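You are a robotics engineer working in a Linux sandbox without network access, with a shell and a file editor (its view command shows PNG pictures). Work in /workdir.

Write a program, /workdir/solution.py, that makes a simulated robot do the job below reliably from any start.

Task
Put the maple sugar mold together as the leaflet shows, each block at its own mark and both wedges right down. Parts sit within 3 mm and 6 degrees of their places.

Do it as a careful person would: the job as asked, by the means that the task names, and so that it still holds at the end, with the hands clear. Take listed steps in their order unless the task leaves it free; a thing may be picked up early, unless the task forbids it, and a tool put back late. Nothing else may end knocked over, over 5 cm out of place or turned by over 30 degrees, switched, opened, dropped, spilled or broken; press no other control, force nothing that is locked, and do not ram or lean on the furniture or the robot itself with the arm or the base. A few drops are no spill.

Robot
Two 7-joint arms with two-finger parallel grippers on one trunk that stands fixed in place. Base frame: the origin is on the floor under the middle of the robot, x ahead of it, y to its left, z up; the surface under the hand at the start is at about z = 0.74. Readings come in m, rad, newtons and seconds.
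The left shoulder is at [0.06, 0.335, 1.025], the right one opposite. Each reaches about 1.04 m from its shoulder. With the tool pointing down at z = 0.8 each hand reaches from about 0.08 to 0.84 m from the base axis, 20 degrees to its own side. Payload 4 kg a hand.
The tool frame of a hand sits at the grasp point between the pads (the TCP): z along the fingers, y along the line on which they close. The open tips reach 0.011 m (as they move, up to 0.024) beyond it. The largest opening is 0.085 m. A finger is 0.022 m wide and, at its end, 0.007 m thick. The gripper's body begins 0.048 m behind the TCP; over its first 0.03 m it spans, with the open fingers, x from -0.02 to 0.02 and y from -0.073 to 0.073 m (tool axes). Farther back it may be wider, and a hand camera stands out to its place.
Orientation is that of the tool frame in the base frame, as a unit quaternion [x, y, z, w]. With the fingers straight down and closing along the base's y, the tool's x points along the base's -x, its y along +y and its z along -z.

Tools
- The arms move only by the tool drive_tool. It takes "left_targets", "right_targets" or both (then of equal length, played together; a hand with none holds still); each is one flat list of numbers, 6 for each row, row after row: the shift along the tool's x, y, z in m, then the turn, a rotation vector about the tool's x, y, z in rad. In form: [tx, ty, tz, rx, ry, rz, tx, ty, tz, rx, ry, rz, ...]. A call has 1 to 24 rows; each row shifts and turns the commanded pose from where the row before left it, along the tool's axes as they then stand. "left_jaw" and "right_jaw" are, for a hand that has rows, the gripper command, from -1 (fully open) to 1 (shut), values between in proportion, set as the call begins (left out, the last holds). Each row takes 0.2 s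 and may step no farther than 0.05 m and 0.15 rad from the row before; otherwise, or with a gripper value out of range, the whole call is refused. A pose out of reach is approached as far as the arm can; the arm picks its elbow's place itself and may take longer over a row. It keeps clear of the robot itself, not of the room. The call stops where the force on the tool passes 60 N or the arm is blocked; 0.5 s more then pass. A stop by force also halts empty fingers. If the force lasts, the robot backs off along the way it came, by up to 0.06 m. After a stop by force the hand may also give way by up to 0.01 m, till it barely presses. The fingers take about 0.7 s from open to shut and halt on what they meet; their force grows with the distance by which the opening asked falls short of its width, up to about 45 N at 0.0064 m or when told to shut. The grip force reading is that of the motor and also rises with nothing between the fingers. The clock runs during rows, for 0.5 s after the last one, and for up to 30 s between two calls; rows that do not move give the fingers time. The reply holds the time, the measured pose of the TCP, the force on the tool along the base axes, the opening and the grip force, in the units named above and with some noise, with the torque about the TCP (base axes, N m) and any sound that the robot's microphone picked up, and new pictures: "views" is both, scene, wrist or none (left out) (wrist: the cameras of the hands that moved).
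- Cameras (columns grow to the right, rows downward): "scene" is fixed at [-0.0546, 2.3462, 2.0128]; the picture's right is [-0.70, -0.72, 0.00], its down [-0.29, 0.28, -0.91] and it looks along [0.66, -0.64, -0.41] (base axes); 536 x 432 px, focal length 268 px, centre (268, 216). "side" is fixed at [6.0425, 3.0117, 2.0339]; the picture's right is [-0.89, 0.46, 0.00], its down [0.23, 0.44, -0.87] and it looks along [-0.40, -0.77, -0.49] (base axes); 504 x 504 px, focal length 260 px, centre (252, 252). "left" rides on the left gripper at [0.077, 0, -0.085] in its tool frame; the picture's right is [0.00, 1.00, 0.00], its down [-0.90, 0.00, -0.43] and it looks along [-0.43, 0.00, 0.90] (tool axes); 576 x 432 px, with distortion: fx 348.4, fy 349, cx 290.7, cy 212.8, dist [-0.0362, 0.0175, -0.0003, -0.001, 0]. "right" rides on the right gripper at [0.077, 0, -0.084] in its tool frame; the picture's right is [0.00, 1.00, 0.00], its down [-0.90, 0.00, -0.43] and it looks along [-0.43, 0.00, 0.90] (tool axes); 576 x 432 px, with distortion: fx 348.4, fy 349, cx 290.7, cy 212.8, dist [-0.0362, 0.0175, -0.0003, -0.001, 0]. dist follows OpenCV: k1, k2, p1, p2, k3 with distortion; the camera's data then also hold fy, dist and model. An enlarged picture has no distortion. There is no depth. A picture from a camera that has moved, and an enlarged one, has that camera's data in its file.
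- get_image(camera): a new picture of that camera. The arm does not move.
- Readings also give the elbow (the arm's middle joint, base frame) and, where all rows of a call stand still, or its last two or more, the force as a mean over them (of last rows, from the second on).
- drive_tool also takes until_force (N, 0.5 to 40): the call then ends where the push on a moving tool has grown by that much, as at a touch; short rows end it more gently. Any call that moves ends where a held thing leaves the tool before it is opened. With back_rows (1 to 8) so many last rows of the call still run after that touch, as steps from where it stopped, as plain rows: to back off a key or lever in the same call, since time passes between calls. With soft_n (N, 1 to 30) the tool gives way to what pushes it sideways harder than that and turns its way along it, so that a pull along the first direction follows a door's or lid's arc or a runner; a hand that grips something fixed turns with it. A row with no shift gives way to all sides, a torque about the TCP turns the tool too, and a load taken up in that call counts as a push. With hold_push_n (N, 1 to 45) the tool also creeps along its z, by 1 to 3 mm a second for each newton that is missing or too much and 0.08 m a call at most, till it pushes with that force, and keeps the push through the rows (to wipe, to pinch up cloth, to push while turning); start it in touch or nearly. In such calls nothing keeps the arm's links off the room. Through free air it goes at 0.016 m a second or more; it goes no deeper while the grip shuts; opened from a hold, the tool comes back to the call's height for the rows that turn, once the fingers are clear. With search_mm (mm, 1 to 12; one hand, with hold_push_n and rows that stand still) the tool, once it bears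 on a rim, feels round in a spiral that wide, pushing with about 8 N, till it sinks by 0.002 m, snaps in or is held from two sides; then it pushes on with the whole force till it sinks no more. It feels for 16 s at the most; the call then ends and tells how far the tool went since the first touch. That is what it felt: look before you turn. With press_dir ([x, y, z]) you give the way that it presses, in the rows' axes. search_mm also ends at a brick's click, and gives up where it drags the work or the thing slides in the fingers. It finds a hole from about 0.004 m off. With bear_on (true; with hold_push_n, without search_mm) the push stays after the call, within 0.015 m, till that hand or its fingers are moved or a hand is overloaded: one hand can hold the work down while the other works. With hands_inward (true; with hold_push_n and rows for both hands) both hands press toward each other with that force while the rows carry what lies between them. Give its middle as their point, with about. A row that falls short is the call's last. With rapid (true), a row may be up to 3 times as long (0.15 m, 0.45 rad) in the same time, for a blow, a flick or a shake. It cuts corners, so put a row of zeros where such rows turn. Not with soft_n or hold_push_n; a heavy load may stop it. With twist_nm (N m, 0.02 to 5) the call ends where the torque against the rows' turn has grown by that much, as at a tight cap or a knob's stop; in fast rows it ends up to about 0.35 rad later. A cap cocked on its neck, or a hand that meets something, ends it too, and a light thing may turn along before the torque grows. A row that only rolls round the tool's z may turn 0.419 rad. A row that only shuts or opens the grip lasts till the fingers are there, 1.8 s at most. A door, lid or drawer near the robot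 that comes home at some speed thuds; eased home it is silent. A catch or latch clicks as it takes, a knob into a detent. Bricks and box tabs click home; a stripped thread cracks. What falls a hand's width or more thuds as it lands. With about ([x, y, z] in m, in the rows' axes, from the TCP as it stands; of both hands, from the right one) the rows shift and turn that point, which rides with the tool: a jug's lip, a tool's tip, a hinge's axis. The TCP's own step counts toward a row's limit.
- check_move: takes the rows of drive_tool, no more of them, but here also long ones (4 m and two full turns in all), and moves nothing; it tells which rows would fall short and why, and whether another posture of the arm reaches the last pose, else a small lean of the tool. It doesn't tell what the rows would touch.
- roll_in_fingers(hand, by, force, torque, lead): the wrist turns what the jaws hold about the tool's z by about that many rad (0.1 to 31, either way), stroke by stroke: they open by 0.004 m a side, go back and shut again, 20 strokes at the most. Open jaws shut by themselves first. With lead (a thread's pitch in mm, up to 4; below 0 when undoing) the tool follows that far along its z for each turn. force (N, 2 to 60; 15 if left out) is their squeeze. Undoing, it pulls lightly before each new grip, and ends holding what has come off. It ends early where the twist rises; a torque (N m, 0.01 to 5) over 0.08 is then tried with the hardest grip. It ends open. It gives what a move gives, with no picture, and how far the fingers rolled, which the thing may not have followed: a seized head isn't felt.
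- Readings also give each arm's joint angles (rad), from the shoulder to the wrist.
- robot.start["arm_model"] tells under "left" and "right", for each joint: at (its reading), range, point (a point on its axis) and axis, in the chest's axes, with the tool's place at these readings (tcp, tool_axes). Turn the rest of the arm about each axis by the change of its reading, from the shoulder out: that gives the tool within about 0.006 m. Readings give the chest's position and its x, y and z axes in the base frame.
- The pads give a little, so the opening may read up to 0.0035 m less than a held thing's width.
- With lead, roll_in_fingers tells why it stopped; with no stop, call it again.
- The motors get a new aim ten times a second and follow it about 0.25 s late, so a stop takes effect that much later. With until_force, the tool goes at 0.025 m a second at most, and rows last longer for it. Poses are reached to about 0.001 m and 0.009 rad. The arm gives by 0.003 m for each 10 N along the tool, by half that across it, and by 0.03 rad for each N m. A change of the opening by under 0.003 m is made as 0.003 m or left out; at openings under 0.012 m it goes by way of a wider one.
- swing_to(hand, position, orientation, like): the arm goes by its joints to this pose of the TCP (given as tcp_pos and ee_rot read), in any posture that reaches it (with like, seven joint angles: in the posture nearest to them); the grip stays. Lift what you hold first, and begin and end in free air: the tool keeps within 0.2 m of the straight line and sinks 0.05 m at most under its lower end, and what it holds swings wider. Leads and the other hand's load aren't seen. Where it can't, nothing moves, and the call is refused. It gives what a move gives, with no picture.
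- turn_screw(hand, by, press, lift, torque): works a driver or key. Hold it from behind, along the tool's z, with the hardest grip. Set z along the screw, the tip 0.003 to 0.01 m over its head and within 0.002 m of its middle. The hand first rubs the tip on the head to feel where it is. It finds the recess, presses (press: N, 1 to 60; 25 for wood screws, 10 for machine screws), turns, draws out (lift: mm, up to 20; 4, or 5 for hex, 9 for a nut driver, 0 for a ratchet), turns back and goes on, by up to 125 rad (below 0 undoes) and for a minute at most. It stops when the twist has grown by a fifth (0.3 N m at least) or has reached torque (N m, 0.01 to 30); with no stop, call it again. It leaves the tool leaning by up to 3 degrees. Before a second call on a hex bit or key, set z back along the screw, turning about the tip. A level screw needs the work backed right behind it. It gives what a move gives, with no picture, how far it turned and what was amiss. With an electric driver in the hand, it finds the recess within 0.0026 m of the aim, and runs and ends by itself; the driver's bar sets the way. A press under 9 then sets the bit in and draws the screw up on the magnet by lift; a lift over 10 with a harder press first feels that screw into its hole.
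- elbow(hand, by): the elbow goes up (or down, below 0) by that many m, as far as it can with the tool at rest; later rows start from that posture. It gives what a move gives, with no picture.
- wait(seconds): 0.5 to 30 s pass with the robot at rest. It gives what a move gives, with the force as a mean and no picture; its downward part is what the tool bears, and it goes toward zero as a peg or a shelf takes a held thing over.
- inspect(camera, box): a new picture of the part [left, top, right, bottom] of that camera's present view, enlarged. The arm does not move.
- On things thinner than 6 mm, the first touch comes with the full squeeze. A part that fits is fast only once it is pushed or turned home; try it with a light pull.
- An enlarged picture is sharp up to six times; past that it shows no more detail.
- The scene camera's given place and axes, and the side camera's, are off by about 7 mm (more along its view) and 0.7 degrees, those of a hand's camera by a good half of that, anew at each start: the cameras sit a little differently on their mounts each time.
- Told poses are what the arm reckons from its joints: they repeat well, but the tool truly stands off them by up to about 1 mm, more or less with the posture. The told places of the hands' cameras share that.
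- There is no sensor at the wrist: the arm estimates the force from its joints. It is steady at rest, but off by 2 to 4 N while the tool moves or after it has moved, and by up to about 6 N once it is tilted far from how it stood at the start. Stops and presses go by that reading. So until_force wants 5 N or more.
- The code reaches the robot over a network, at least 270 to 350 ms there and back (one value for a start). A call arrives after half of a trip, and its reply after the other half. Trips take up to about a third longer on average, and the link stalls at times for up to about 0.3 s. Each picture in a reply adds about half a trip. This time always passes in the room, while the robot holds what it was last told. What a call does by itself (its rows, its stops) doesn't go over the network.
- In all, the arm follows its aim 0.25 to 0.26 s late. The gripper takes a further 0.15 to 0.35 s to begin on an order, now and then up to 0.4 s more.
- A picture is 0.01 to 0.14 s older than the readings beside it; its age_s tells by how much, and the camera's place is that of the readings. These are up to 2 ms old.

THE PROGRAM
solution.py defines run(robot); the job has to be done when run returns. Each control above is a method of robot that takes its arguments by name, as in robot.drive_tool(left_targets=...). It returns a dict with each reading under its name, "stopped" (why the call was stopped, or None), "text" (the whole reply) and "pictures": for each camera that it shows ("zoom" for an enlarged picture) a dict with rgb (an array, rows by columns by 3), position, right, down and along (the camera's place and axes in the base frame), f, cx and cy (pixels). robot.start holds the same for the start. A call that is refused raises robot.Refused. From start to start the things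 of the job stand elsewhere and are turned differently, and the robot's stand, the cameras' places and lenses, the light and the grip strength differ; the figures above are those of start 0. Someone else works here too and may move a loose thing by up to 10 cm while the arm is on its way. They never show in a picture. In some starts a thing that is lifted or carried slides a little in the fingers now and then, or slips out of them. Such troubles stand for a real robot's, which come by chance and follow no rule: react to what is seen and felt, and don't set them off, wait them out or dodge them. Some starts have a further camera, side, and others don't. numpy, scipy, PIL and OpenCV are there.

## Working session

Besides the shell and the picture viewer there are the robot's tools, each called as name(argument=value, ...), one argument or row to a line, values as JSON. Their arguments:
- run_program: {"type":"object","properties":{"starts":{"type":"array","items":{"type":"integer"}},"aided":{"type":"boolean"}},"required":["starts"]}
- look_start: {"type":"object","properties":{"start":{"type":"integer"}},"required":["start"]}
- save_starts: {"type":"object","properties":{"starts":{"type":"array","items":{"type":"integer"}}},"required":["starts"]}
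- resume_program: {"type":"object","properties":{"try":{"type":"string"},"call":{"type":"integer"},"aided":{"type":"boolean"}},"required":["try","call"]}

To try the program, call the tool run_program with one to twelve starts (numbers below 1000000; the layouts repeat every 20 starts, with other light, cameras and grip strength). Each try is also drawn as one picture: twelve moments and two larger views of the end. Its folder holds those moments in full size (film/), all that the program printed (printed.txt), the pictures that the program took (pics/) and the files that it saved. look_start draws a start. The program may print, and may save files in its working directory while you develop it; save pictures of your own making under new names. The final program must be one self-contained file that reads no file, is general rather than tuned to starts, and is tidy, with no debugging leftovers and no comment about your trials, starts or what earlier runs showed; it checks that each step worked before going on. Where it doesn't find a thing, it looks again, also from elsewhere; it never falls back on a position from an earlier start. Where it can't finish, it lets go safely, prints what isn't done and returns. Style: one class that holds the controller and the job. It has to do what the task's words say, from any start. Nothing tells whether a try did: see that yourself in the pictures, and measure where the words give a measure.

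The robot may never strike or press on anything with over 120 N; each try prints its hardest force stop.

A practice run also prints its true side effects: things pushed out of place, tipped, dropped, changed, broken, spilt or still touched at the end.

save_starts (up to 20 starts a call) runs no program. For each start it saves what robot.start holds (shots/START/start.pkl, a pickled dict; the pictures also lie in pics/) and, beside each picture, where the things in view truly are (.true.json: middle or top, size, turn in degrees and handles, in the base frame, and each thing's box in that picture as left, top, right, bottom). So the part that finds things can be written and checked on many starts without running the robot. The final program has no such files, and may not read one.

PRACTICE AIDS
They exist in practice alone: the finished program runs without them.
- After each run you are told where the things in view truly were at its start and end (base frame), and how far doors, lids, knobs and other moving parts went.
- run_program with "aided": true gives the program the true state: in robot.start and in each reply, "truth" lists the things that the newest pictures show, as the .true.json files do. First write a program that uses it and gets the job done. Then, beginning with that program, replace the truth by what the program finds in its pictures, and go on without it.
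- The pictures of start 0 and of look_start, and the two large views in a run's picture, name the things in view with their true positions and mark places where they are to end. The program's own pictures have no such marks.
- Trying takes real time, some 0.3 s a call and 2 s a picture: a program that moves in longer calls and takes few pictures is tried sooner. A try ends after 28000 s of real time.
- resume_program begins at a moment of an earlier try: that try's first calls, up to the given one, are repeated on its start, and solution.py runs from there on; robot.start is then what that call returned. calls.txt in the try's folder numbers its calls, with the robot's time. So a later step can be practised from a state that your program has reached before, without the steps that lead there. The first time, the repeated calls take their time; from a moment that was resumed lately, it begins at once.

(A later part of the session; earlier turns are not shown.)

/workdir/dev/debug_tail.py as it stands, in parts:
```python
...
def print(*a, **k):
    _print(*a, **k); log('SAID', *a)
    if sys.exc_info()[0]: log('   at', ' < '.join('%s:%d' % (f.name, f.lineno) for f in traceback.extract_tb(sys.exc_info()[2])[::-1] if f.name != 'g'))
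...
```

View /workdir/runs/041_start220/film.png

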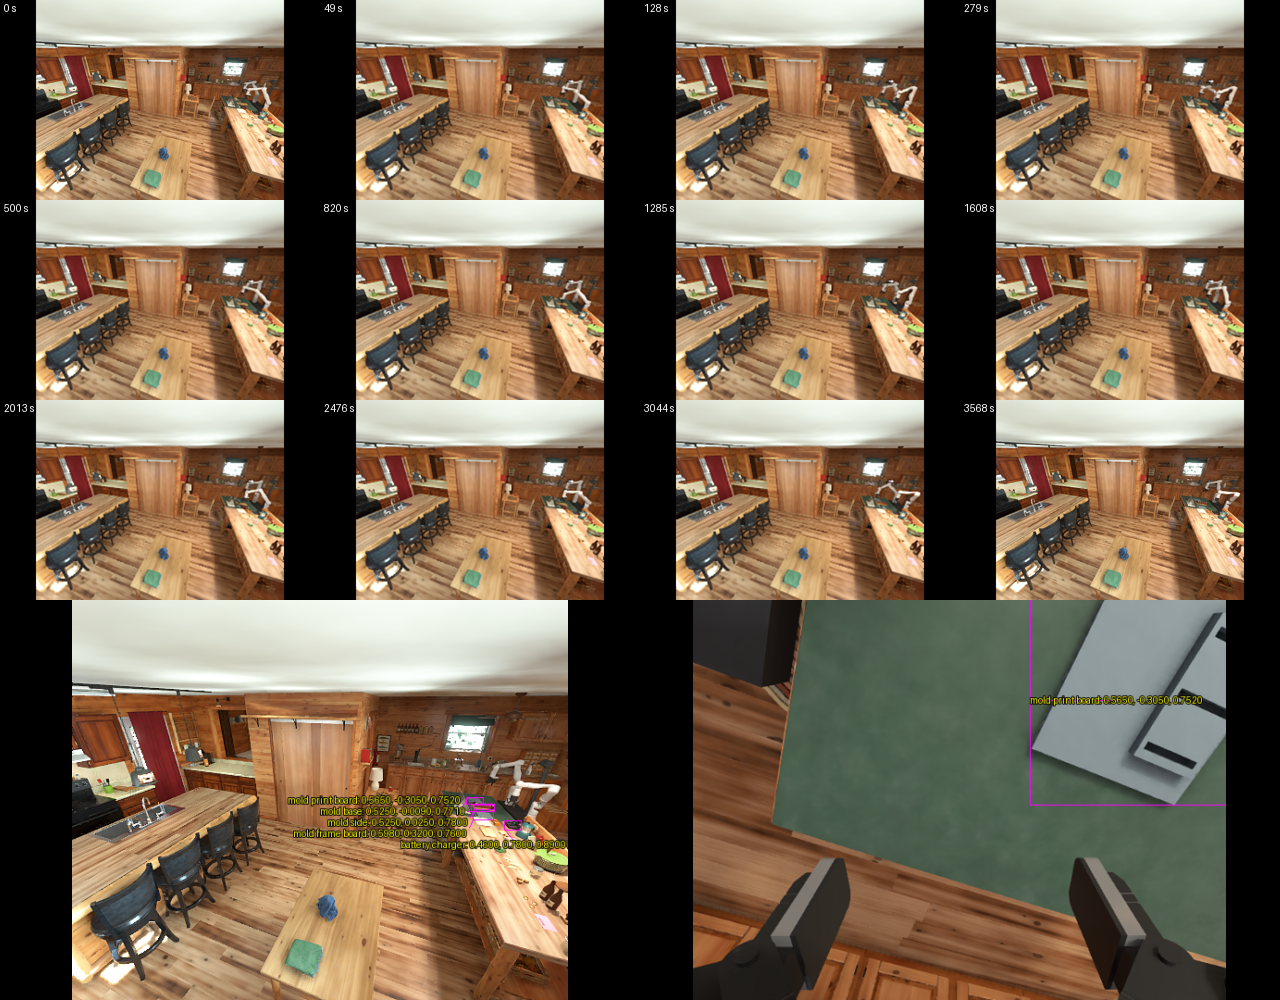

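```bash
cd /workdir && cat > dev/check041.py <<'EOF'
import numpy as np
# order: base, tree, heart, star, 3 dividers, side, yoke, wedge, side, yoke, wedge  (x, y, z, yaw)
names = ['tree','heart','star','divider','divider','divider','side','yoke','wedge','side','yoke','wedge']
D = {
220:[(0.525,-0.009,0.771,180),(0.583,-0.013,0.767,180),(0.525,-0.012,0.767,180),(0.467,-0.012,0.767,-179),(0.554,-0.011,0.788,180),(0.497,-0.012,0.788,180),(0.439,-0.011,0.788,180),(0.525,0.025,0.78,180),(0.639,-0.008,0.793,180),(0.413,0.039,0.804,0),(0.525,-0.049,0.78,0),(0.412,-0.008,0.793,180),(0.639,0.038,0.804,180)],
221:[(0.538,-0.003,0.771,-80),(0.531,0.055,0.767,-80),(0.541,-0.002,0.767,-81),(0.551,-0.059,0.767,-80),(0.556,-0.087,0.788,-80),(0.535,0.026,0.788,-81),(0.546,-0.03,0.788,-81),(0.577,0.004,0.78,100),(0.518,0.109,0.793,-81),(0.51,-0.121,0.804,-81),(0.504,-0.008,0.78,-80),(0.556,-0.114,0.793,-81),(0.472,0.101,0.804,-81)],
222:[(0.487,-0.062,0.771,180),(0.546,-0.065,0.767,179),(0.488,-0.065,0.767,-180),(0.43,-0.064,0.767,180),(0.517,-0.065,0.788,-180),(0.459,-0.065,0.788,-180),(0.401,-0.065,0.788,-180),(0.488,-0.102,0.78,0),(0.601,-0.061,0.793,-180),(0.601,-0.015,0.804,0),(0.488,-0.027,0.78,180),(0.375,-0.06,0.793,-179),(0.375,-0.014,0.804,-180)],
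223:[(0.456,-0.038,0.771,-20),(0.402,-0.016,0.767,-20),(0.457,-0.035,0.767,-20),(0.512,-0.055,0.767,-20),(0.539,-0.065,0.788,-20),(0.43,-0.025,0.788,-20),(0.484,-0.045,0.788,-20),(0.469,0.0,0.78,160),(0.561,-0.078,0.793,-21),(0.544,-0.121,0.804,161),(0.444,-0.07,0.78,-20),(0.349,0.0,0.793,-20),(0.332,-0.044,0.804,-20)],
224:[(0.483,0.094,0.771,97),(0.488,0.036,0.767,97),(0.48,0.094,0.767,97),(0.473,0.152,0.767,97),(0.485,0.065,0.788,-83),(0.478,0.123,0.788,-83),(0.47,0.18,0.788,97),(0.518,0.099,0.78,97),(0.471,0.207,0.793,97),(0.544,-0.012,0.804,-83),(0.444,0.089,0.78,-83),(0.498,-0.018,0.793,97),(0.516,0.213,0.804,-83)],
225:[(0.572,-0.02,0.771,-121),(0.605,0.028,0.767,-121),(0.574,-0.021,0.767,-121),(0.545,-0.071,0.767,-121),(0.531,-0.096,0.788,-121),(0.591,0.004,0.788,59),(0.56,-0.046,0.788,59),(0.607,-0.04,0.78,59),(0.514,-0.116,0.793,-121),(0.59,0.102,0.804,-122),(0.543,-0.002,0.78,-121),(0.63,0.078,0.793,-122),(0.474,-0.092,0.804,-121)],
226:[(0.519,0.004,0.771,20),(0.464,-0.012,0.767,20),(0.518,0.008,0.767,20),(0.572,0.027,0.767,20),(0.599,0.038,0.788,-160),(0.491,-0.002,0.788,20),(0.545,0.017,0.788,-160),(0.53,-0.028,0.78,20),(0.413,-0.036,0.793,20),(0.429,-0.08,0.804,-160),(0.505,0.042,0.78,-160),(0.625,0.042,0.793,20),(0.64,-0.001,0.804,-160)],
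227:[(0.508,0.02,0.771,-14),(0.453,0.037,0.767,-14),(0.509,0.023,0.767,-14),(0.566,0.009,0.767,-14),(0.594,0.002,0.788,-14),(0.481,0.03,0.788,-14),(0.538,0.016,0.788,-14),(0.5,-0.013,0.78,-14),(0.618,-0.01,0.793,-15),(0.387,0.001,0.804,168),(0.519,0.058,0.78,166),(0.399,0.046,0.793,-15),(0.606,-0.054,0.804,-14)],
228:[(0.53,0.043,0.771,-173),(0.588,0.047,0.767,-173),(0.53,0.04,0.767,-173),(0.473,0.032,0.767,-173),(0.445,0.03,0.788,-173),(0.501,0.037,0.788,-173),(0.559,0.044,0.788,-173),(0.535,0.004,0.78,7),(0.418,0.03,0.793,-173),(0.412,0.076,0.804,-173),(0.526,0.077,0.78,-173),(0.643,0.058,0.793,-173),(0.636,0.105,0.804,7)],
229:[(0.531,0.041,0.771,164),(0.586,0.022,0.767,164),(0.53,0.038,0.767,164),(0.474,0.054,0.767,164),(0.558,0.03,0.788,-16),(0.447,0.062,0.788,-16),(0.502,0.045,0.788,-16),(0.54,0.074,0.78,164),(0.64,0.011,0.793,164),(0.435,0.117,0.804,-16),(0.521,0.002,0.78,-16),(0.423,0.073,0.793,164),(0.654,0.055,0.804,164)],
}
for s, rows in D.items():
    b = np.array(rows[0], float); a = np.radians(b[3]); R = np.array([[np.cos(a), np.sin(a)], [-np.sin(a), np.cos(a)]])
    out = []
    for n, r in zip(names, rows[1:]):
        p = R @ (np.array(r[:2]) - b[:2]) * 1000
        out.append((n, round(p[0]), round(p[1]), round((r[2]-0.74)*1000), int((r[3]-b[3]+90) % 360 - 90)))
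    out.sort(key=lambda o: (['tree','heart','star','divider','side','yoke','wedge'].index(o[0]), o[2] if o[0]=='side' else o[1]))
    print(s, ' '.join(f'{n[:3]}({x},{y},{z},{t})' for n,x,y,z,t in out))
EOF
python dev/check041.py; grep -n "SEAT\|Seat(" src/b_parts.py | head -30; cat dev/sheet.py; for s in 220 221 222 223 224 225 226 227 228 229; do ls runs/041_start$s/pics | grep png | tail -3 | tr '\n' ' '; echo; done
```

```text
220 tre(-58,4,27,0) hea(0,3,27,0) sta(58,3,27,1) div(-29,2,48,0) div(28,3,48,0) div(86,2,48,0) sid(0,-34,40,0) sid(0,40,40,180) yok(-114,-1,53,0) yok(113,-1,53,0) wed(-114,-47,64,0) wed(112,-48,64,180)
221 tre(-58,3,27,0) hea(0,3,27,-1) sta(57,3,27,0) div(-29,2,48,-1) div(28,3,48,-1) div(86,3,48,0) sid(-1,-34,40,0) sid(0,40,40,180) yok(-114,0,53,-1) yok(112,-2,53,-1) wed(-114,-47,64,-1) wed(111,-48,64,-1)
222 tre(-59,3,27,-1) hea(-1,3,27,0) sta(57,2,27,0) div(-30,3,48,0) div(28,3,48,0) div(86,3,48,0) sid(-1,-35,40,0) sid(-1,40,40,180) yok(-114,-1,53,0) yok(112,-2,53,1) wed(-114,-47,64,180) wed(112,-48,64,0)
223 tre(-58,2,27,0) hea(0,3,27,0) sta(58,3,27,0) div(-29,3,48,0) div(29,3,48,0) div(87,3,48,0) sid(0,-34,40,0) sid(-1,40,40,180) yok(-114,-1,53,0) yok(112,-2,53,-1) wed(-114,-48,64,0) wed(111,-48,64,181)
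224 tre(-58,2,27,0) hea(0,3,27,0) sta(59,3,27,0) div(-29,2,48,180) div(29,1,48,180) div(87,2,48,0) sid(1,-35,40,0) sid(0,39,40,180) yok(-113,-1,53,0) yok(114,-2,53,0) wed(-113,-48,64,180) wed(114,-47,64,180)
225 tre(-58,4,27,0) hea(0,2,27,0) sta(58,3,27,0) div(-30,4,48,180) div(28,3,48,180) div(86,4,48,0) sid(0,-34,40,0) sid(-1,40,40,180) yok(-114,-1,53,-1) yok(112,0,53,0) wed(-114,-47,64,-1) wed(112,-47,64,0)
226 tre(-57,4,27,0) hea(0,4,27,0) sta(58,3,27,0) div(-28,4,48,0) div(29,3,48,180) div(87,5,48,180) sid(-1,-34,40,0) sid(0,40,40,180) yok(-113,-1,53,0) yok(113,-1,53,0) wed(-113,-48,64,180) wed(112,-46,64,180)
227 tre(-57,3,27,0) hea(0,3,27,0) sta(59,3,27,0) div(-29,3,48,0) div(30,3,48,0) div(88,3,48,0) sid(0,-34,40,0) sid(1,40,40,180) yok(-112,-1,53,-1) yok(114,-2,53,-1) wed(-113,-48,64,182) wed(113,-48,64,0)
228 tre(-58,3,27,0) hea(0,3,27,0) sta(58,4,27,0) div(-29,3,48,0) div(30,2,48,0) div(86,3,48,0) sid(0,-34,40,0) sid(0,39,40,180) yok(-114,-1,53,0) yok(113,-1,53,0) wed(-113,-49,64,180) wed(113,-47,64,0)
229 tre(-58,3,27,0) hea(0,3,27,0) sta(58,3,27,0) div(-29,3,48,180) div(29,4,48,180) div(87,3,48,180) sid(0,-34,40,0) sid(-1,40,40,180) yok(-113,-1,53,0) yok(113,-1,53,0) wed(-114,-47,64,0) wed(113,-47,64,180)
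exec(open('/workdir/dev/replay.py').read().split("if __name__")[0])
d=rundir(int(sys.argv[1]),int(sys.argv[2])); F=zooms(d); cols=int(sys.argv[3]); ns=[n for a in sys.argv[4:] for n in (range(int(a.split('-')[0]),int(a.split('-')[1])+1) if '-' in a else [int(a)])]
k=min(1800/cols/576,1.5); ims=[]
for n in ns:
    im=cv2.resize(load_png(F[n-1]).rgb,None,fx=k,fy=k,interpolation=cv2.INTER_AREA)[::-1,::-1].copy(); cv2.putText(im,str(n),(3,16),0,.55,(255,255,0),2); ims.append(im)
save(ims,cols,'/workdir/pics/t.jpg',rot=False); print(len(F))
988_zoom.png 992_zoom.png 997_zoom.png 
605_zoom.png 610_zoom.png 614_zoom.png 
616_zoom.png 621_zoom.png 625_zoom.png 
635_zoom.png 641_zoom.png 645_zoom.png 
599_zoom.png 604_zoom.png 609_zoom.png 
567_zoom.png 572_zoom.png 576_zoom.png 
583_zoom.png 588_zoom.png 592_zoom.png 
597_zoom.png 603_zoom.png 607_zoom.png 
582_zoom.png 587_zoom.png 591_zoom.png 
608_zoom.png 613_zoom.png 617_zoom.png 
```

```bash
cd /workdir && python - <<'EOF'
import cv2, glob, numpy as np
ims=[]
for s in range(220,230):
    fs=sorted(glob.glob(f'runs/041_start{s}/pics/*_zoom.png'), key=lambda f:int(f.split('/')[-1].split('_')[0]))
    for f in fs[-2:]:
        im=cv2.resize(cv2.imread(f),(400,300),interpolation=cv2.INTER_AREA)[::-1,::-1].copy()
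        cv2.putText(im,str(s),(4,20),0,.7,(0,255,255),2); ims.append(im)
cv2.imwrite('pics/end041.jpg',np.vstack([np.hstack(ims[i:i+4]) for i in range(0,20,4)]))
EOF
ls runs/041_start220/pics | grep -c zoom.png; head -20 runs/041_start220/calls.txt
```

```text
359
1 0.3 s check_move
2 3.4 s drive_tool
3 3.7 s check_move
4 6.8 s drive_tool
5 7.1 s check_move
6 9.9 s drive_tool
7 11.3 s wait
8 11.6 s inspect
9 12.1 s check_move
10 15.0 s drive_tool
11 16.3 s wait
12 16.6 s inspect
13 17.1 s check_move
14 20.2 s drive_tool
15 21.5 s wait
16 21.8 s inspect
17 22.3 s check_move
18 25.2 s drive_tool
19 26.5 s wait
20 26.8 s inspect
```

View /workdir/pics/end041.jpg

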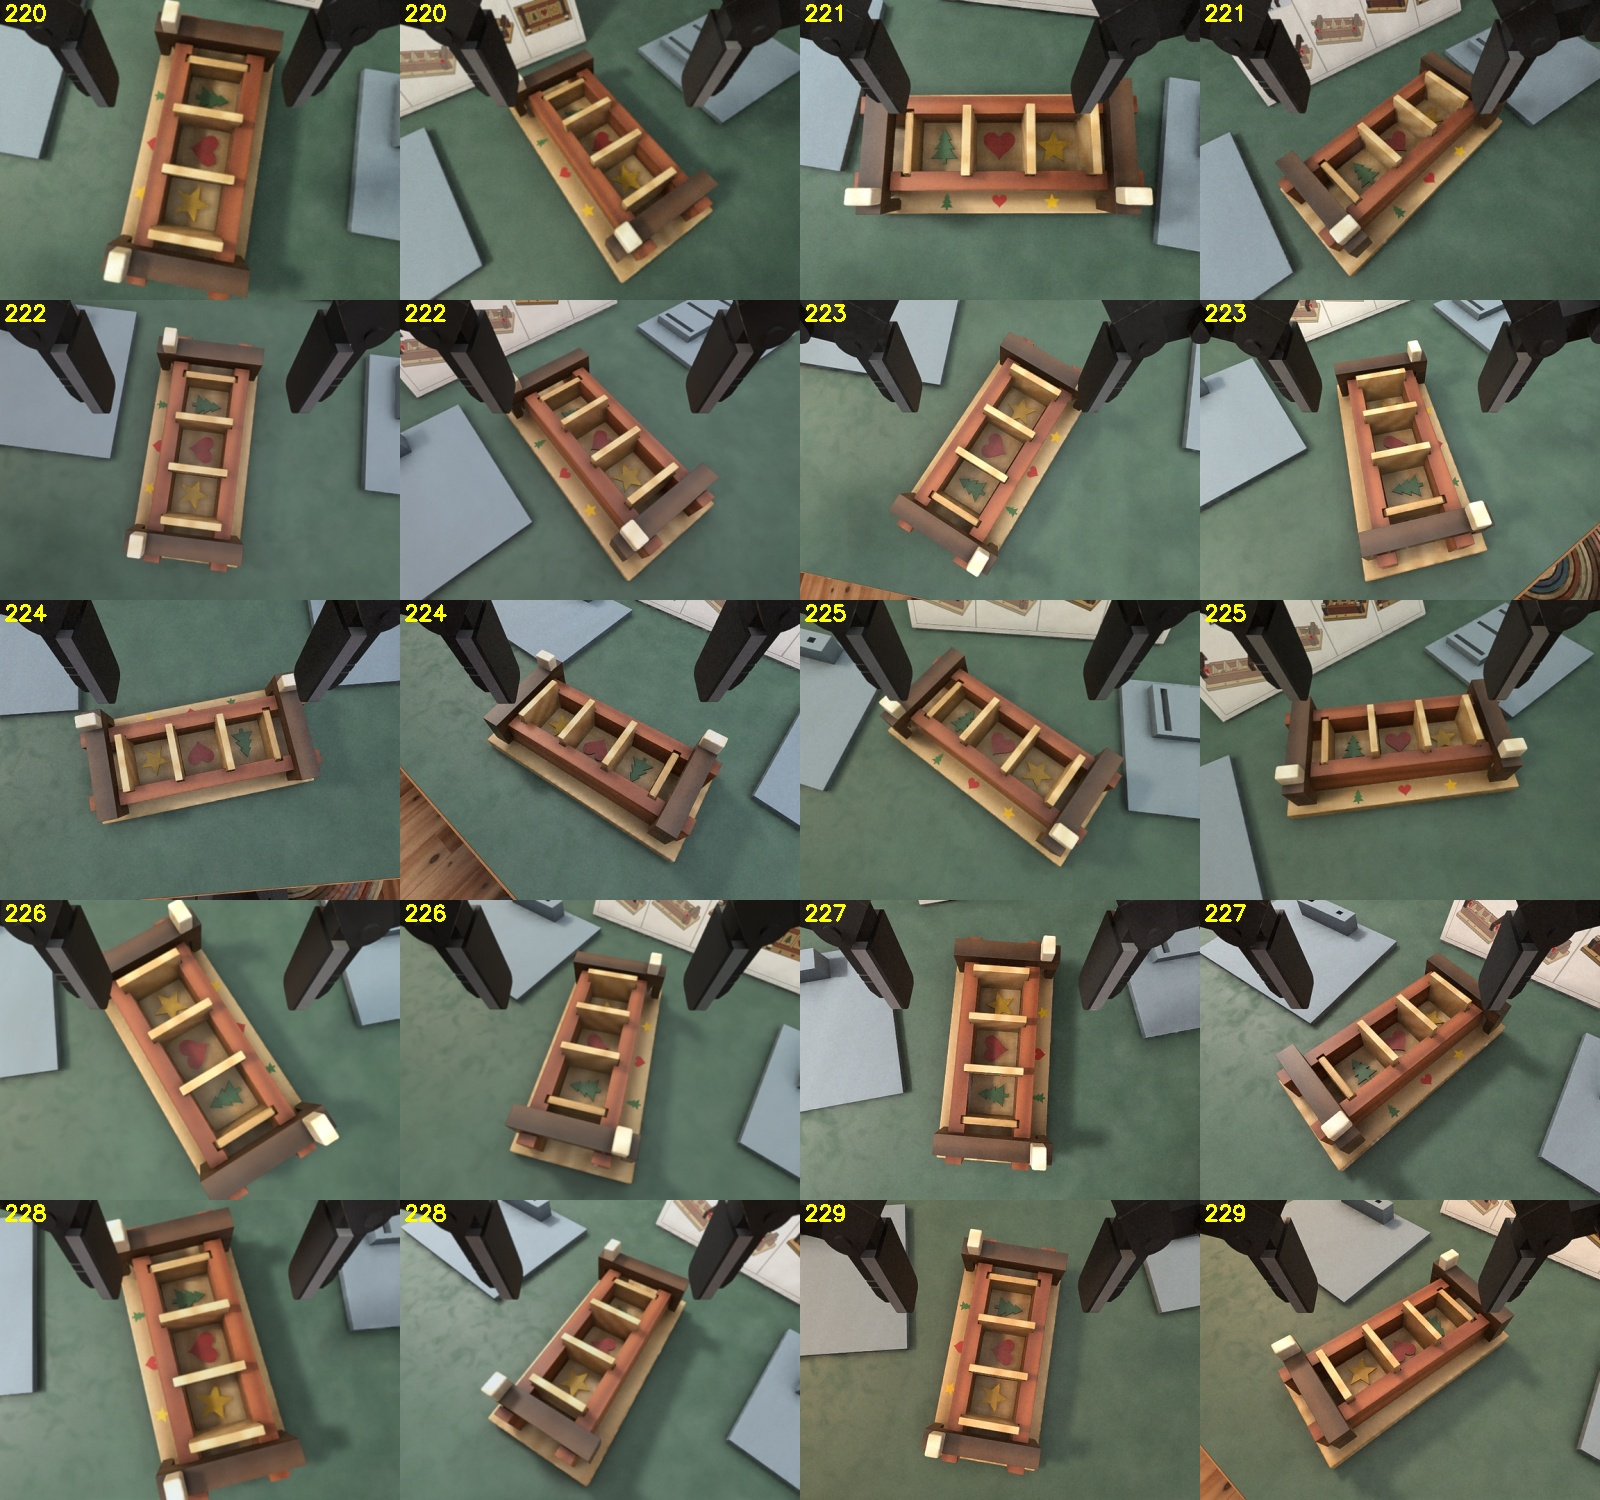

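```bash
cd /workdir && python dev/sheet.py 41 220 8 20-83 && cp pics/t.jpg pics/t220a.jpg && python dev/sheet.py 41 220 8 84-147 && cp pics/t.jpg pics/t220b.jpg
```

```text
359
359
```

View /workdir/pics/t220a.jpg

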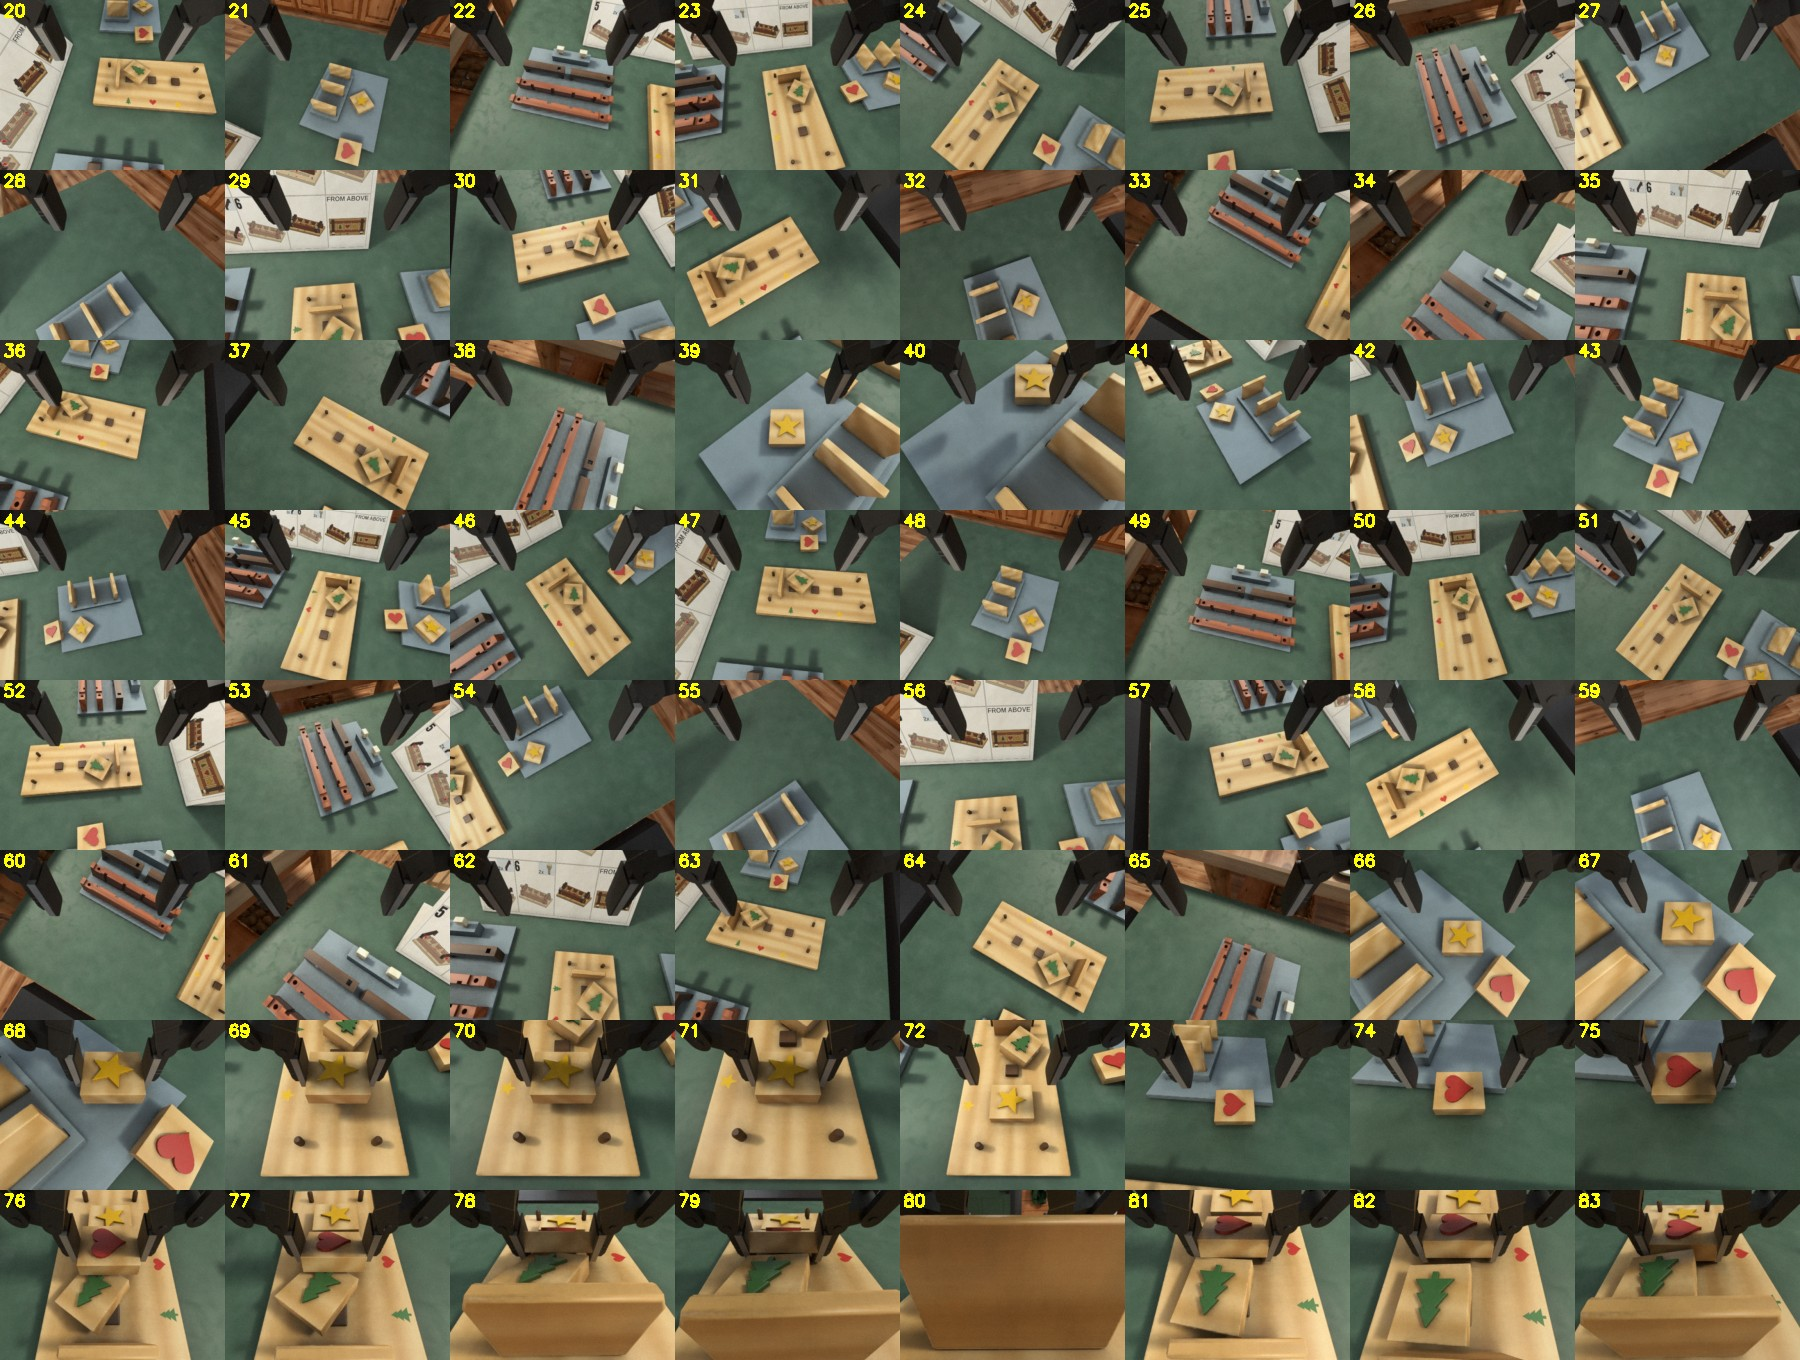

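View /workdir/pics/t220b.jpg

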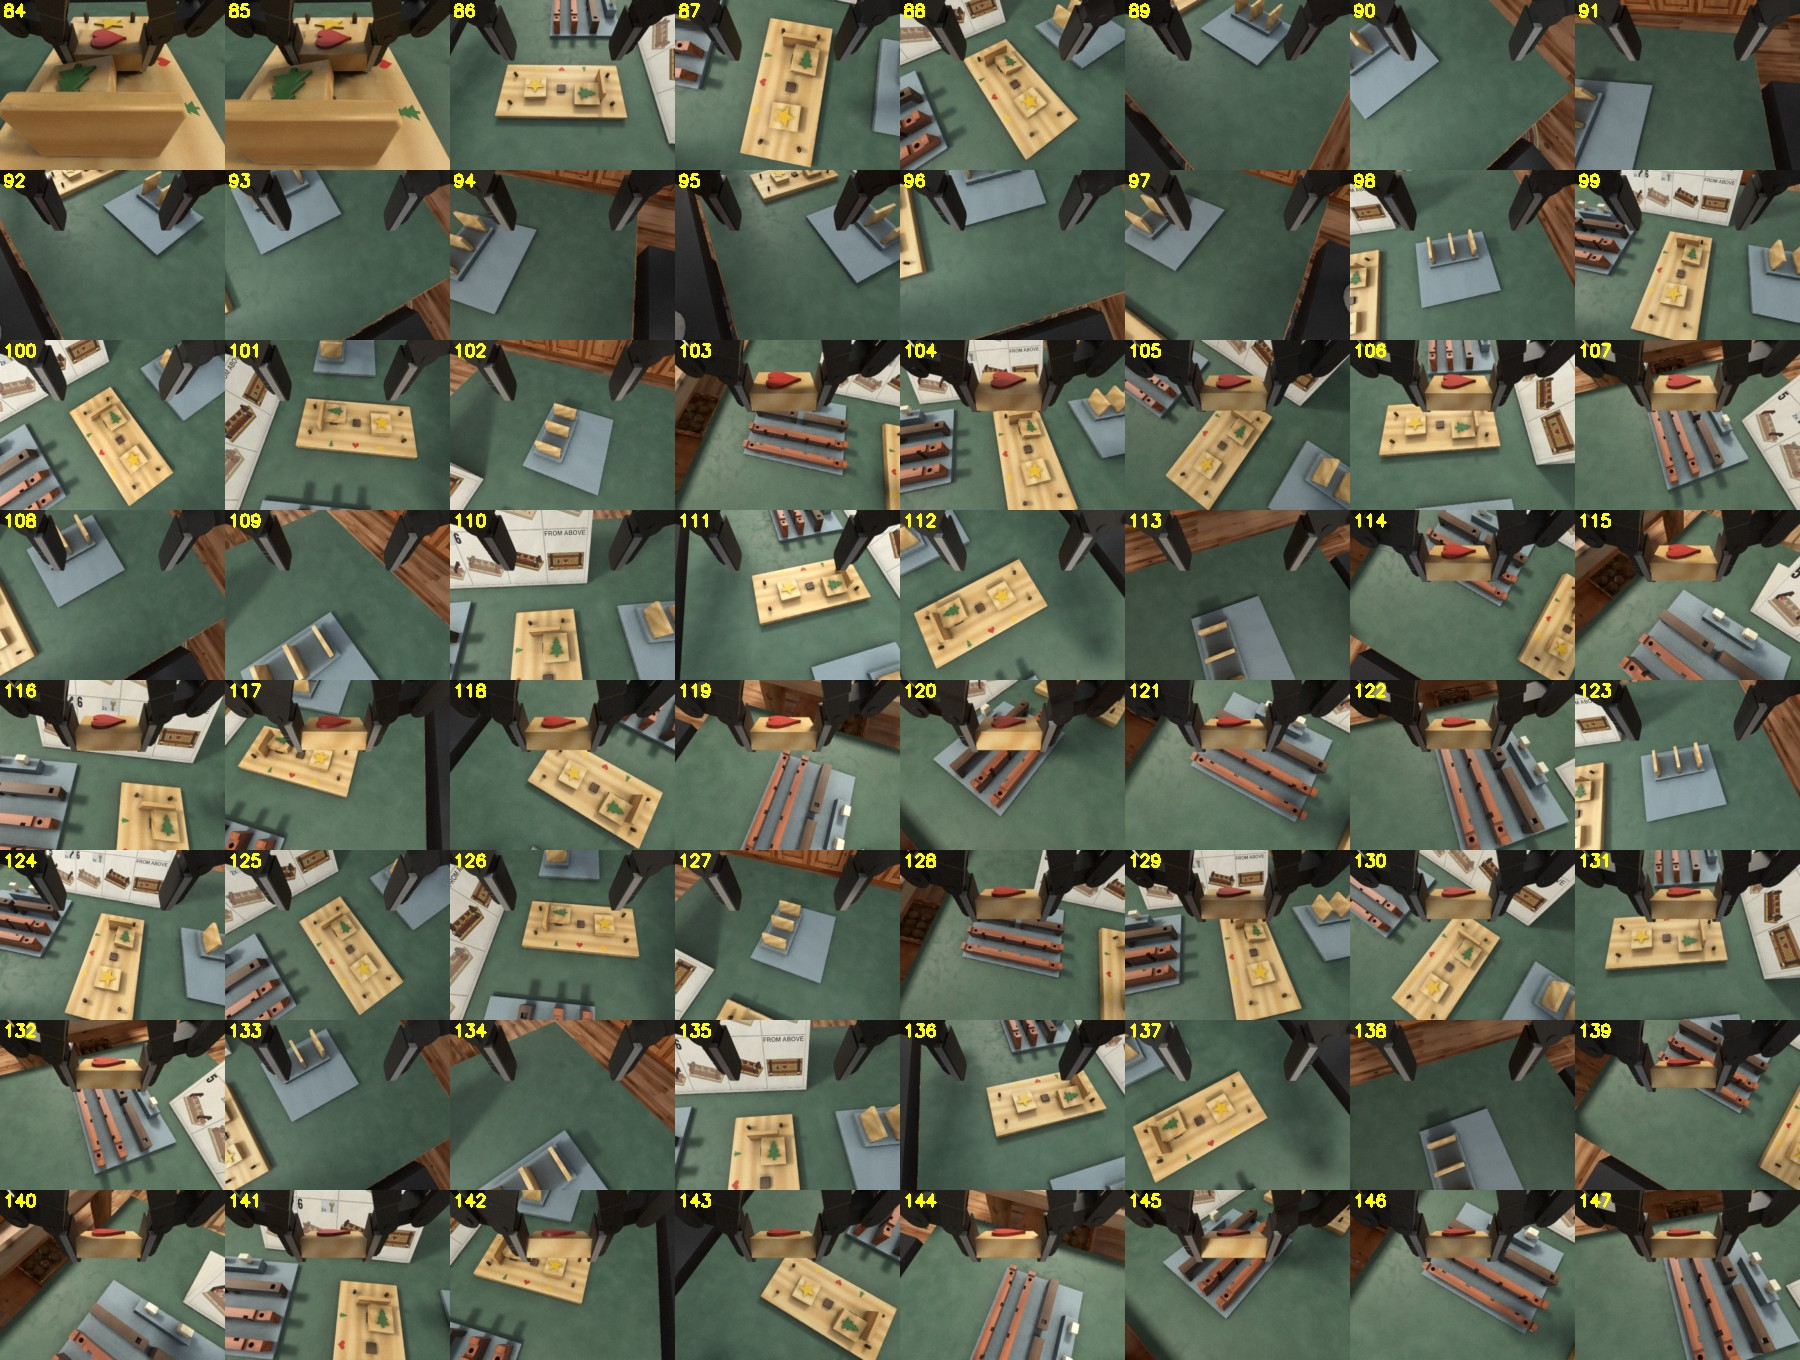

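```bash
cd /workdir && cat src/d_search.py
```

```text
# ---------------------------------------------------------------- finding things by colour and bulk

# Colours relative to the green table: log(red / green), log(green / blue), log(brightness).
# Each entry is the mean, the spread, and how the first two go together.
COLOURS = {
    'table': ((0.01, 0.0, -0.1), (0.04, 0.025, 0.4), 0.0),
    'board': ((0.12, -0.19, 0.2), (0.025, 0.025, 0.4), 0.4),
    'paper': ((0.24, -0.11, 0.65), (0.02, 0.018, 0.2), 0.3),
    'wood': ((0.40, 0.21, 0.42), (0.06, 0.07, 0.28), 0.7),
    'side': ((0.62, 0.09, -0.16), (0.12, 0.12, 0.5), 0.88),
    'yoke': ((0.41, 0.02, -0.45), (0.06, 0.07, 0.5), 0.8),
    'wedge': ((0.24, -0.04, 0.55), (0.05, 0.06, 0.3), 0.75),
    'tree': ((-0.11, 0.29, -0.04), (0.08, 0.07, 0.3), 0.0),
    'heart': ((1.03, -0.02, 0.06), (0.17, 0.08, 0.3), 0.0),
    'star': ((0.42, 0.84, 0.35), (0.07, 0.26, 0.3), 0.3),
}
PAINT = {'base': ['wood'], 'divider': ['wood'], 'frame board': ['board'], 'print board': ['board'],
         'leaflet': ['paper'], **{kind: [kind] for kind in ('side', 'yoke', 'wedge', 'table')},
         **{kind: ['wood', kind] for kind in MARKS}, 'mold': ['wood', 'side', 'yoke', *MARKS]}
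CELL = np.array([0.004, 0.004, 0.006])


def paint_of(kind, others):
    """A kind's colour classes. In bright light a wedge looks like paper, which counts once the leaflet is known."""
    return PAINT[kind] + ['paper'] * (kind == 'wedge' and any(shape.kind == 'leaflet' for shape, _ in others))


def colour_shares(image):
    """For each colour class, how likely each pixel is to show it."""
    light = np.log(image + 4)
    green = (light[..., 1] - light[..., [0, 2]].max(2) > 0.08) & (image[..., 1] > 30)
    light -= np.median(light[green], 0) if green.any() else 0
    tone = np.dstack([light[..., 0] - light[..., 1], light[..., 1] - light[..., 2], light.mean(2)])
    odds = {}
    for name, (mean, spread, bond) in COLOURS.items():
        u, v, w = np.moveaxis((tone - np.float32(mean)) / np.float32(spread), 2, 0)
        distance = (u * u - 2 * bond * u * v + v * v) / (1 - bond ** 2) + w * w
        odds[name] = (1 + distance / 8) ** -6 * float(np.prod(spread) * np.sqrt(1 - bond ** 2)) ** -0.5
    total = sum(odds.values()) + 0.02
    return {name: value / total for name, value in odds.items()}


def covered(view, bodies):
    """Which pixels of the flattened picture the bodies cover, with a margin."""
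    mask = np.zeros(view.image.shape[:2], np.uint8)
    for shape, pose in bodies:
        for solid in shape.solids:
            outline = cv2.convexHull(np.clip(project(view, apply(pose, solid)), -1e4, 1e4).astype(np.int32))
            cv2.fillConvexPoly(mask, outline, 1)
    return cv2.dilate(mask, np.ones((9, 9))).ravel() > 0


def colour_space(views, low, high, headroom=0.0, outline=None):
    """A grid of cells between two corners, and the pixel on which each cell falls in each view.

    Loose things are sought within the table's outline, their lowest points up to the headroom above the grid's floor.
    """
    cells = np.stack(np.meshgrid(*map(np.arange, low, high, CELL), indexing='ij'), -1).astype(np.float32)
    sights = []
    for view in views:
        pixels = project(view, cells.reshape(-1, 3))
        seen = np.flatnonzero(in_frame(view, pixels))
        flat = np.rint(pixels[seen]).astype(np.int32) @ np.int32([1, view.image.shape[1]])
        free = ~covered(view, view.hand_bodies)[flat]
        view.shares = view.shares or colour_shares(view.image)
        sights.append((view, seen[free].astype(np.int32), flat[free]))
    return Record(low=np.array(low), size=cells.shape[:3], sights=sights, headroom=headroom, outline=outline,
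                  evidence={})


def evidence_for(space, kind, others=()):
    """How well the views agree that each cell has this kind's colour. What the leaflet shows does not count."""
    if kind in space.evidence:
        return space.evidence[kind]
    total, count = np.zeros((2, np.prod(space.size)), np.float32)
    for view, seen, flat in space.sights:
        share = sum(view.shares[name] for name in paint_of(kind, others))
        if kind in FITTINGS:
            share = share + 0.6 * (1 - sum(view.shares[name] for name in {'table', 'board', *PAINT[kind]}))
        counted = ~covered(view, [body for body in others if body[0].kind == 'leaflet'])[flat]
        total[seen] += counted * np.log(0.15 + 0.85 * share).ravel()[flat]
        count[seen] += counted
    space.evidence = {kind: np.exp((total - 0.3) / (count + 0.2)).reshape(space.size)}
    return space.evidence[kind]


def table_outline(views, height):
    """The convex hull of the large patches of the table's colour."""
    space = colour_space(views, (0.1, -0.9, height), (1.1, 0.9, height + MM))
    _, labels, stats, _ = cv2.connectedComponentsWithStats(np.uint8(evidence_for(space, 'table')[..., 0] > 0.6))
    cells = np.argwhere(np.isin(labels, 1 + np.flatnonzero(stats[1:, cv2.CC_STAT_AREA] > 1500)))
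    if not len(cells):
        raise RuntimeError('the table is not to be seen')
    return ConvexHull(space.low[:2] + cells * CELL[:2])


def likely_poses(space, shape, resting, tilt, others, most):
    """Poses at which the shape fills cells of its colour and leaves those around it free.

    It rests this way up, give or take the tilt.
    """
    evidence, rng = evidence_for(space, shape.kind, others), np.random.default_rng(0)
    corners = apply(resting, shape.corners)
    low, high = corners.min(0), corners.max(0)
    radius = np.linalg.norm((high - low)[:2]) / 2
    inner = rng.uniform(low, np.minimum(high, [1, 1, low[2] + 0.06]), (12000, 3))
    shell = inner + unit(rng.normal(size=inner.shape) * [1, 1, 0]) * (0.009 + 0.13 * radius)
    depth, gap = (clearance(shape.faces, apply(inverse(resting), points)) for points in (inner, shell))
    inner, shell = (points[(depth < -MM) & (gap > 0.003)][:100] for points in (inner, shell))
    anchor = inner[np.linalg.norm(inner - inner.mean(0), axis=1).argmin()]
    offsets = np.vstack([inner, shell]) - anchor
    weights = np.repeat([1, -0.7], len(inner)) / len(inner)

    def rotation(trials):
        return Rotation.from_euler('ZYX', trials[..., 3:]).as_matrix()

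    def score(trials):
        points = offsets @ rotation(trials).transpose(0, 2, 1) + trials[:, None, :3]
        index = np.clip((points - space.low) / CELL + 0.5, 0, np.subtract(space.size, 1)).astype(np.int32)
        return evidence[tuple(np.moveaxis(index, 2, 0))] @ weights

    lowest = space.low[2] + anchor[2] - low[2]
    highest = lowest + (0 if shape.kind in FLAT else space.headroom)
    anchors = space.low + np.argwhere(evidence > 0.45) * CELL
    anchors = rng.permutation(anchors[(anchors[:, 2] > lowest - 0.004) & (anchors[:, 2] < highest + 0.004)])[:6000]
    for other, pose in others:
        anchors = anchors[clearance(other.faces, apply(inverse(pose), anchors)) > 0.002]
    if not len(anchors):
        return []
    trials = np.c_[anchors[rng.integers(len(anchors), size=40000)], rng.uniform(-np.pi, np.pi, 40000),
                   rng.uniform(-tilt, tilt, (40000, 2))]
    trials = trials[np.argsort(-np.concatenate([score(batch) for batch in np.split(trials, 40)]))[:4000]]
    found, freedom = [], [1, 1, 0.4 + tilt, 1 / radius, tilt / radius, tilt / radius]
    while len(trials) and len(found) < 2 * most:
        best = trials[0]
        near = np.linalg.norm(trials[:, :2] - best[:2], axis=1) < 0.012 + 0.15 * radius
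        trials = trials[~(near & (np.cos(trials[:, 3] - best[3]) > 0.85))]
        for step in np.repeat((0.008, 0.005, 0.003, 0.002), 4 if tilt else 1):
            around = np.vstack([best, best + rng.normal(size=(120, 6)) * step * freedom])
            around[:, 2] = np.clip(around[:, 2], lowest, highest)
            best = around[score(around).argmax()]
        if not any(np.linalg.norm(best[:2] - known[:2]) < 0.01 and np.cos(best[3] - known[3]) > 0.95
                   for _, known in found):
            found.append((score(best[None])[0], best))
    found.sort(key=lambda entry: -entry[0])
    return [pose_of(best[:3], rotation(best)) @ shift(*-anchor) @ resting for _, best in found[:most]]


def turn_about_middle(shape, axis, angle):
    return shift(*shape.middle) @ turn(axis, angle) @ shift(*-shape.middle)


def look_alikes(shape, pose):
    """The turns after which the shape, as it lies, has nearly the same outline."""
    turns = [('z', 2)] * (shape.kind not in ('wedge', 'divider', 'leaflet'))
    if shape.kind in (*MARKS, 'print board'):
        turns += [('z', 1), ('z', 3)]
    if pose[2, 2] < 0.7:
        turns += [('x', 2), ('y', 2)] + [('x', 1), ('x', 3)] * (shape.kind == 'divider')
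    return [turn_about_middle(shape, axis, quarters * np.pi / 2) for axis, quarters in turns]


def turned_right(views, shape, fit, others):
    """The fit, or that of a look-alike turn which the pictures bear out clearly better, and that turn.

    Creases that find an edge count for a fit and the others against it, so a feature tells at either end.
    """
    trials = [(fit, np.eye(4))] + [(fit_pose(views, shape, fit.pose @ twin, [0.002] * 3 + [0.02] * 3, others), twin)
                                   for twin in look_alikes(shape, fit.pose)]
    return max(trials, key=lambda trial: trial[0].count * (trial[0].support - 0.5) + 6 * (trial[0] is fit))


def share_in_view(view, shape, pose):
    points = apply(pose, shape.points[::len(shape.points) // 30])
    return (in_frame(view, project(view, points)) & unobstructed(view, points, view.hand_bodies)).mean()


def best_views(views, shape, pose, most):
    """The views that show the most of the shape, and from nearest."""
    worth = [share_in_view(view, shape, pose) / np.linalg.norm(view.camera[:3, 3] - pose[:3, 3]) for view in views]
    return [views[index] for index in np.argsort(worth)[::-1][:most]]


def colour_match(views, shape, pose, others):
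    """How well the pictures show the shape's colours where this pose would put them.

    An upright block shows its own motif, and an overturned one shows none.
    """
    def share(points, names):
        points, shares = apply(pose, points), [0.0]
        for view in views:
            pixels = project(view, points)
            seen = in_frame(view, pixels) & unobstructed(view, points, [*view.hand_bodies, *others])
            columns, rows = np.rint(pixels[seen]).astype(int).T
            shares.extend(sum(view.shares[name][rows, columns] for name in names))
        return np.mean(shares)

    kind, points = shape.kind, np.random.default_rng(0).uniform(shape.low, shape.high, (600, 3))
    matches = [share(points[clearance(shape.faces, points) < -MM][:100], paint_of(kind, others))]
    if kind in MARKS and pose[2, 2] > 0.7:
        points = box(np.arange(-20, 21, 2), np.arange(-20, 21, 2), [19])
        outline = motif(kind)[:, :2].astype(np.float32)
        depth = np.array([cv2.pointPolygonTest(outline, point[:2], True) for point in points])
        matches += [share(points[depth > 1] * MM, [kind]), share(points[(depth < -2.5) & (depth > -8)] * MM, ['wood'])]
    elif kind in MARKS and pose[2, 2] < -0.7:
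        matches.append(max(1 - 1.5 * share(box(np.arange(-4, 5, 2), np.arange(-4, 5, 2), [0]) * MM, MARKS), 0))
    return min(matches)


def best_fit(views, shape, guess, others):
    """The best of the fits from a rough guess: level, tilted or turned round. Its merit also counts the colours.

    The bare base is sought before the cameras are calibrated, when views still disagree, and so in one view.
    """
    radius = np.linalg.norm(shape.high - shape.low) / 2
    views = best_views(views, shape, guess, 1 if shape.kind == 'base' else 4)

    def attempt(start, slack, tilt, yaw):
        fit = fit_pose(views, shape, start, [slack, slack, 0.004, tilt, tilt, yaw], others)
        match = colour_match(views, shape, fit.pose, others)
        fit.merit = fit.support * min(match + 0.1, 1) ** 0.3 * min(fit.count / 150, 1) ** 0.5 - 0.1 * tilt
        return fit

    tilts = (0.005,) if shape.kind in FLAT else (0.01, min(0.006 / radius, 0.2))
    fits = [attempt(guess, 0.004 + 0.03 * radius, tilt, 0.02 + 0.007 / radius) for tilt in tilts]
    best = max(fits, key=lambda fit: fit.merit)
    if best.support > 0.4:
        fits += [attempt(best.pose @ twin, 0.002, 0.02, 0.03) for twin in (np.eye(4), *look_alikes(shape, best.pose))]
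    return max(fits, key=lambda fit: fit.merit)


def could_rest(shape, pose, others, space):
    """Whether a thing at this pose is over the table, bears on something and cuts into nothing but its rack."""
    racked = shape.kind in ('wedge', 'divider') and pose[2, 2] > 0.9
    boards = [body for body in others if 'board' in body[0].kind and not racked]
    solid = [body for body in others if 'board' not in body[0].kind]
    if shape.kind not in FLAT and (space.outline @ [*apply(pose, shape.middle)[:2], 1]).max() > 0.01:
        return False
    borne = apply(pose, shape.corners)[:, 2].min() < space.low[2] + 0.025 or room_around(shape, pose, others) < 0.005
    return borne and room_around(shape, pose, solid) > -0.0025 and room_around(shape, pose, boards) > -0.005


def find(views, space, shape, wanted, others, hints=()):
    """Poses of up to so many things of this shape: upright, else lying on a face, else leaning on something.

    The hints are poses in seats. There the colours would not give the thing away, and it reaches into other parts.
    The mold may stand where other things were, having pushed them aside.
    """
    flat, hinted = shape.kind in FLAT, [best_fit(views, shape, hint, others) for hint in hints]
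    found = seated = [fit for fit in hinted if fit.merit > 0.68]
    rounds = [(RESTINGS[:1], 0, 6 + 3 * wanted), (RESTINGS[1:], 0, 4), (RESTINGS, 45 * DEG, 6)]
    for restings, tilt, most in rounds[:1] if flat else rounds:
        known = others + [(shape, fit.pose) for fit in found if fit.merit > 0.75]
        guesses = [pose for resting in restings for pose in likely_poses(space, shape, resting, tilt, known, most)]
        fits = sorted((best_fit(views, shape, guess, known) for guess in guesses), key=lambda fit: -fit.merit)
        near_misses = [fit for fit in fits[:2] if tilt and 0.55 < fit.merit < 0.8]
        fits += [best_fit(views, shape, fit.pose @ turn_about_middle(shape, axis, angle), known)
                 for fit in near_misses for axis in 'xyz' for angle in (-0.3, 0.3)]
        fits, found = found + fits, []
        for fit in sorted(fits, key=lambda fit: -fit.merit - 0.05 * np.abs(fit.pose[2, :3]).max() ** 8):
            if fit.merit > (0.5 if flat else 0.6) and len(found) < wanted:
                rivals = [(shape, other.pose) for other in found]
                if shape.kind == 'mold' or any(fit is other for other in seated):
                    found += [fit] * bool(room_around(shape, fit.pose, rivals) > 0)
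                elif could_rest(shape, fit.pose, others + rivals, space):
                    found.append(fit)
        if len(found) == wanted and min(fit.merit for fit in found) > 0.75:
            break
    return [fit.pose for fit in found]


def calibrate(views, base, height):
    """The twist for each hand's camera mount, and the base's pose, with which all views of the base agree best."""
    fits = [(view, fit_pose([view], SHAPES['base'], base, [0.008] * 3 + [0.015] * 3)) for view in views]
    fits = [(view, fit) for view, fit in fits if fit.support > 0.55 and fit.count > 150]
    wobble = np.diag([0.0005] * 3 + [0.0012] * 3) ** 2
    level = raised(levelled(base), height - base[2, 3])

    def misfits(values):
        twists, pose = dict(zip(HANDS, values.reshape(3, 6))), nudged(level, values[12:])
        result = [values[:12] / np.tile([0.005] * 3 + [0.008] * 3, 2), values[12:] / [1, 1, 0.001, 0.001, 0.001, 1]]
        for view, fit in fits:
            camera = view.tool @ nudged(inverse(view.tool) @ view.camera, twists[view.hand])
            error = twist_between(pose, camera @ inverse(view.camera) @ fit.pose)
            result.append(np.linalg.solve(np.linalg.cholesky(4 * np.linalg.inv(fit.information) + wobble), error))
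        return np.concatenate(result)

    values = least_squares(misfits, np.zeros(18), x_scale=0.001, loss='soft_l1', f_scale=2).x
    return dict(zip(HANDS, values.reshape(3, 6))), nudged(level, values[12:])
```

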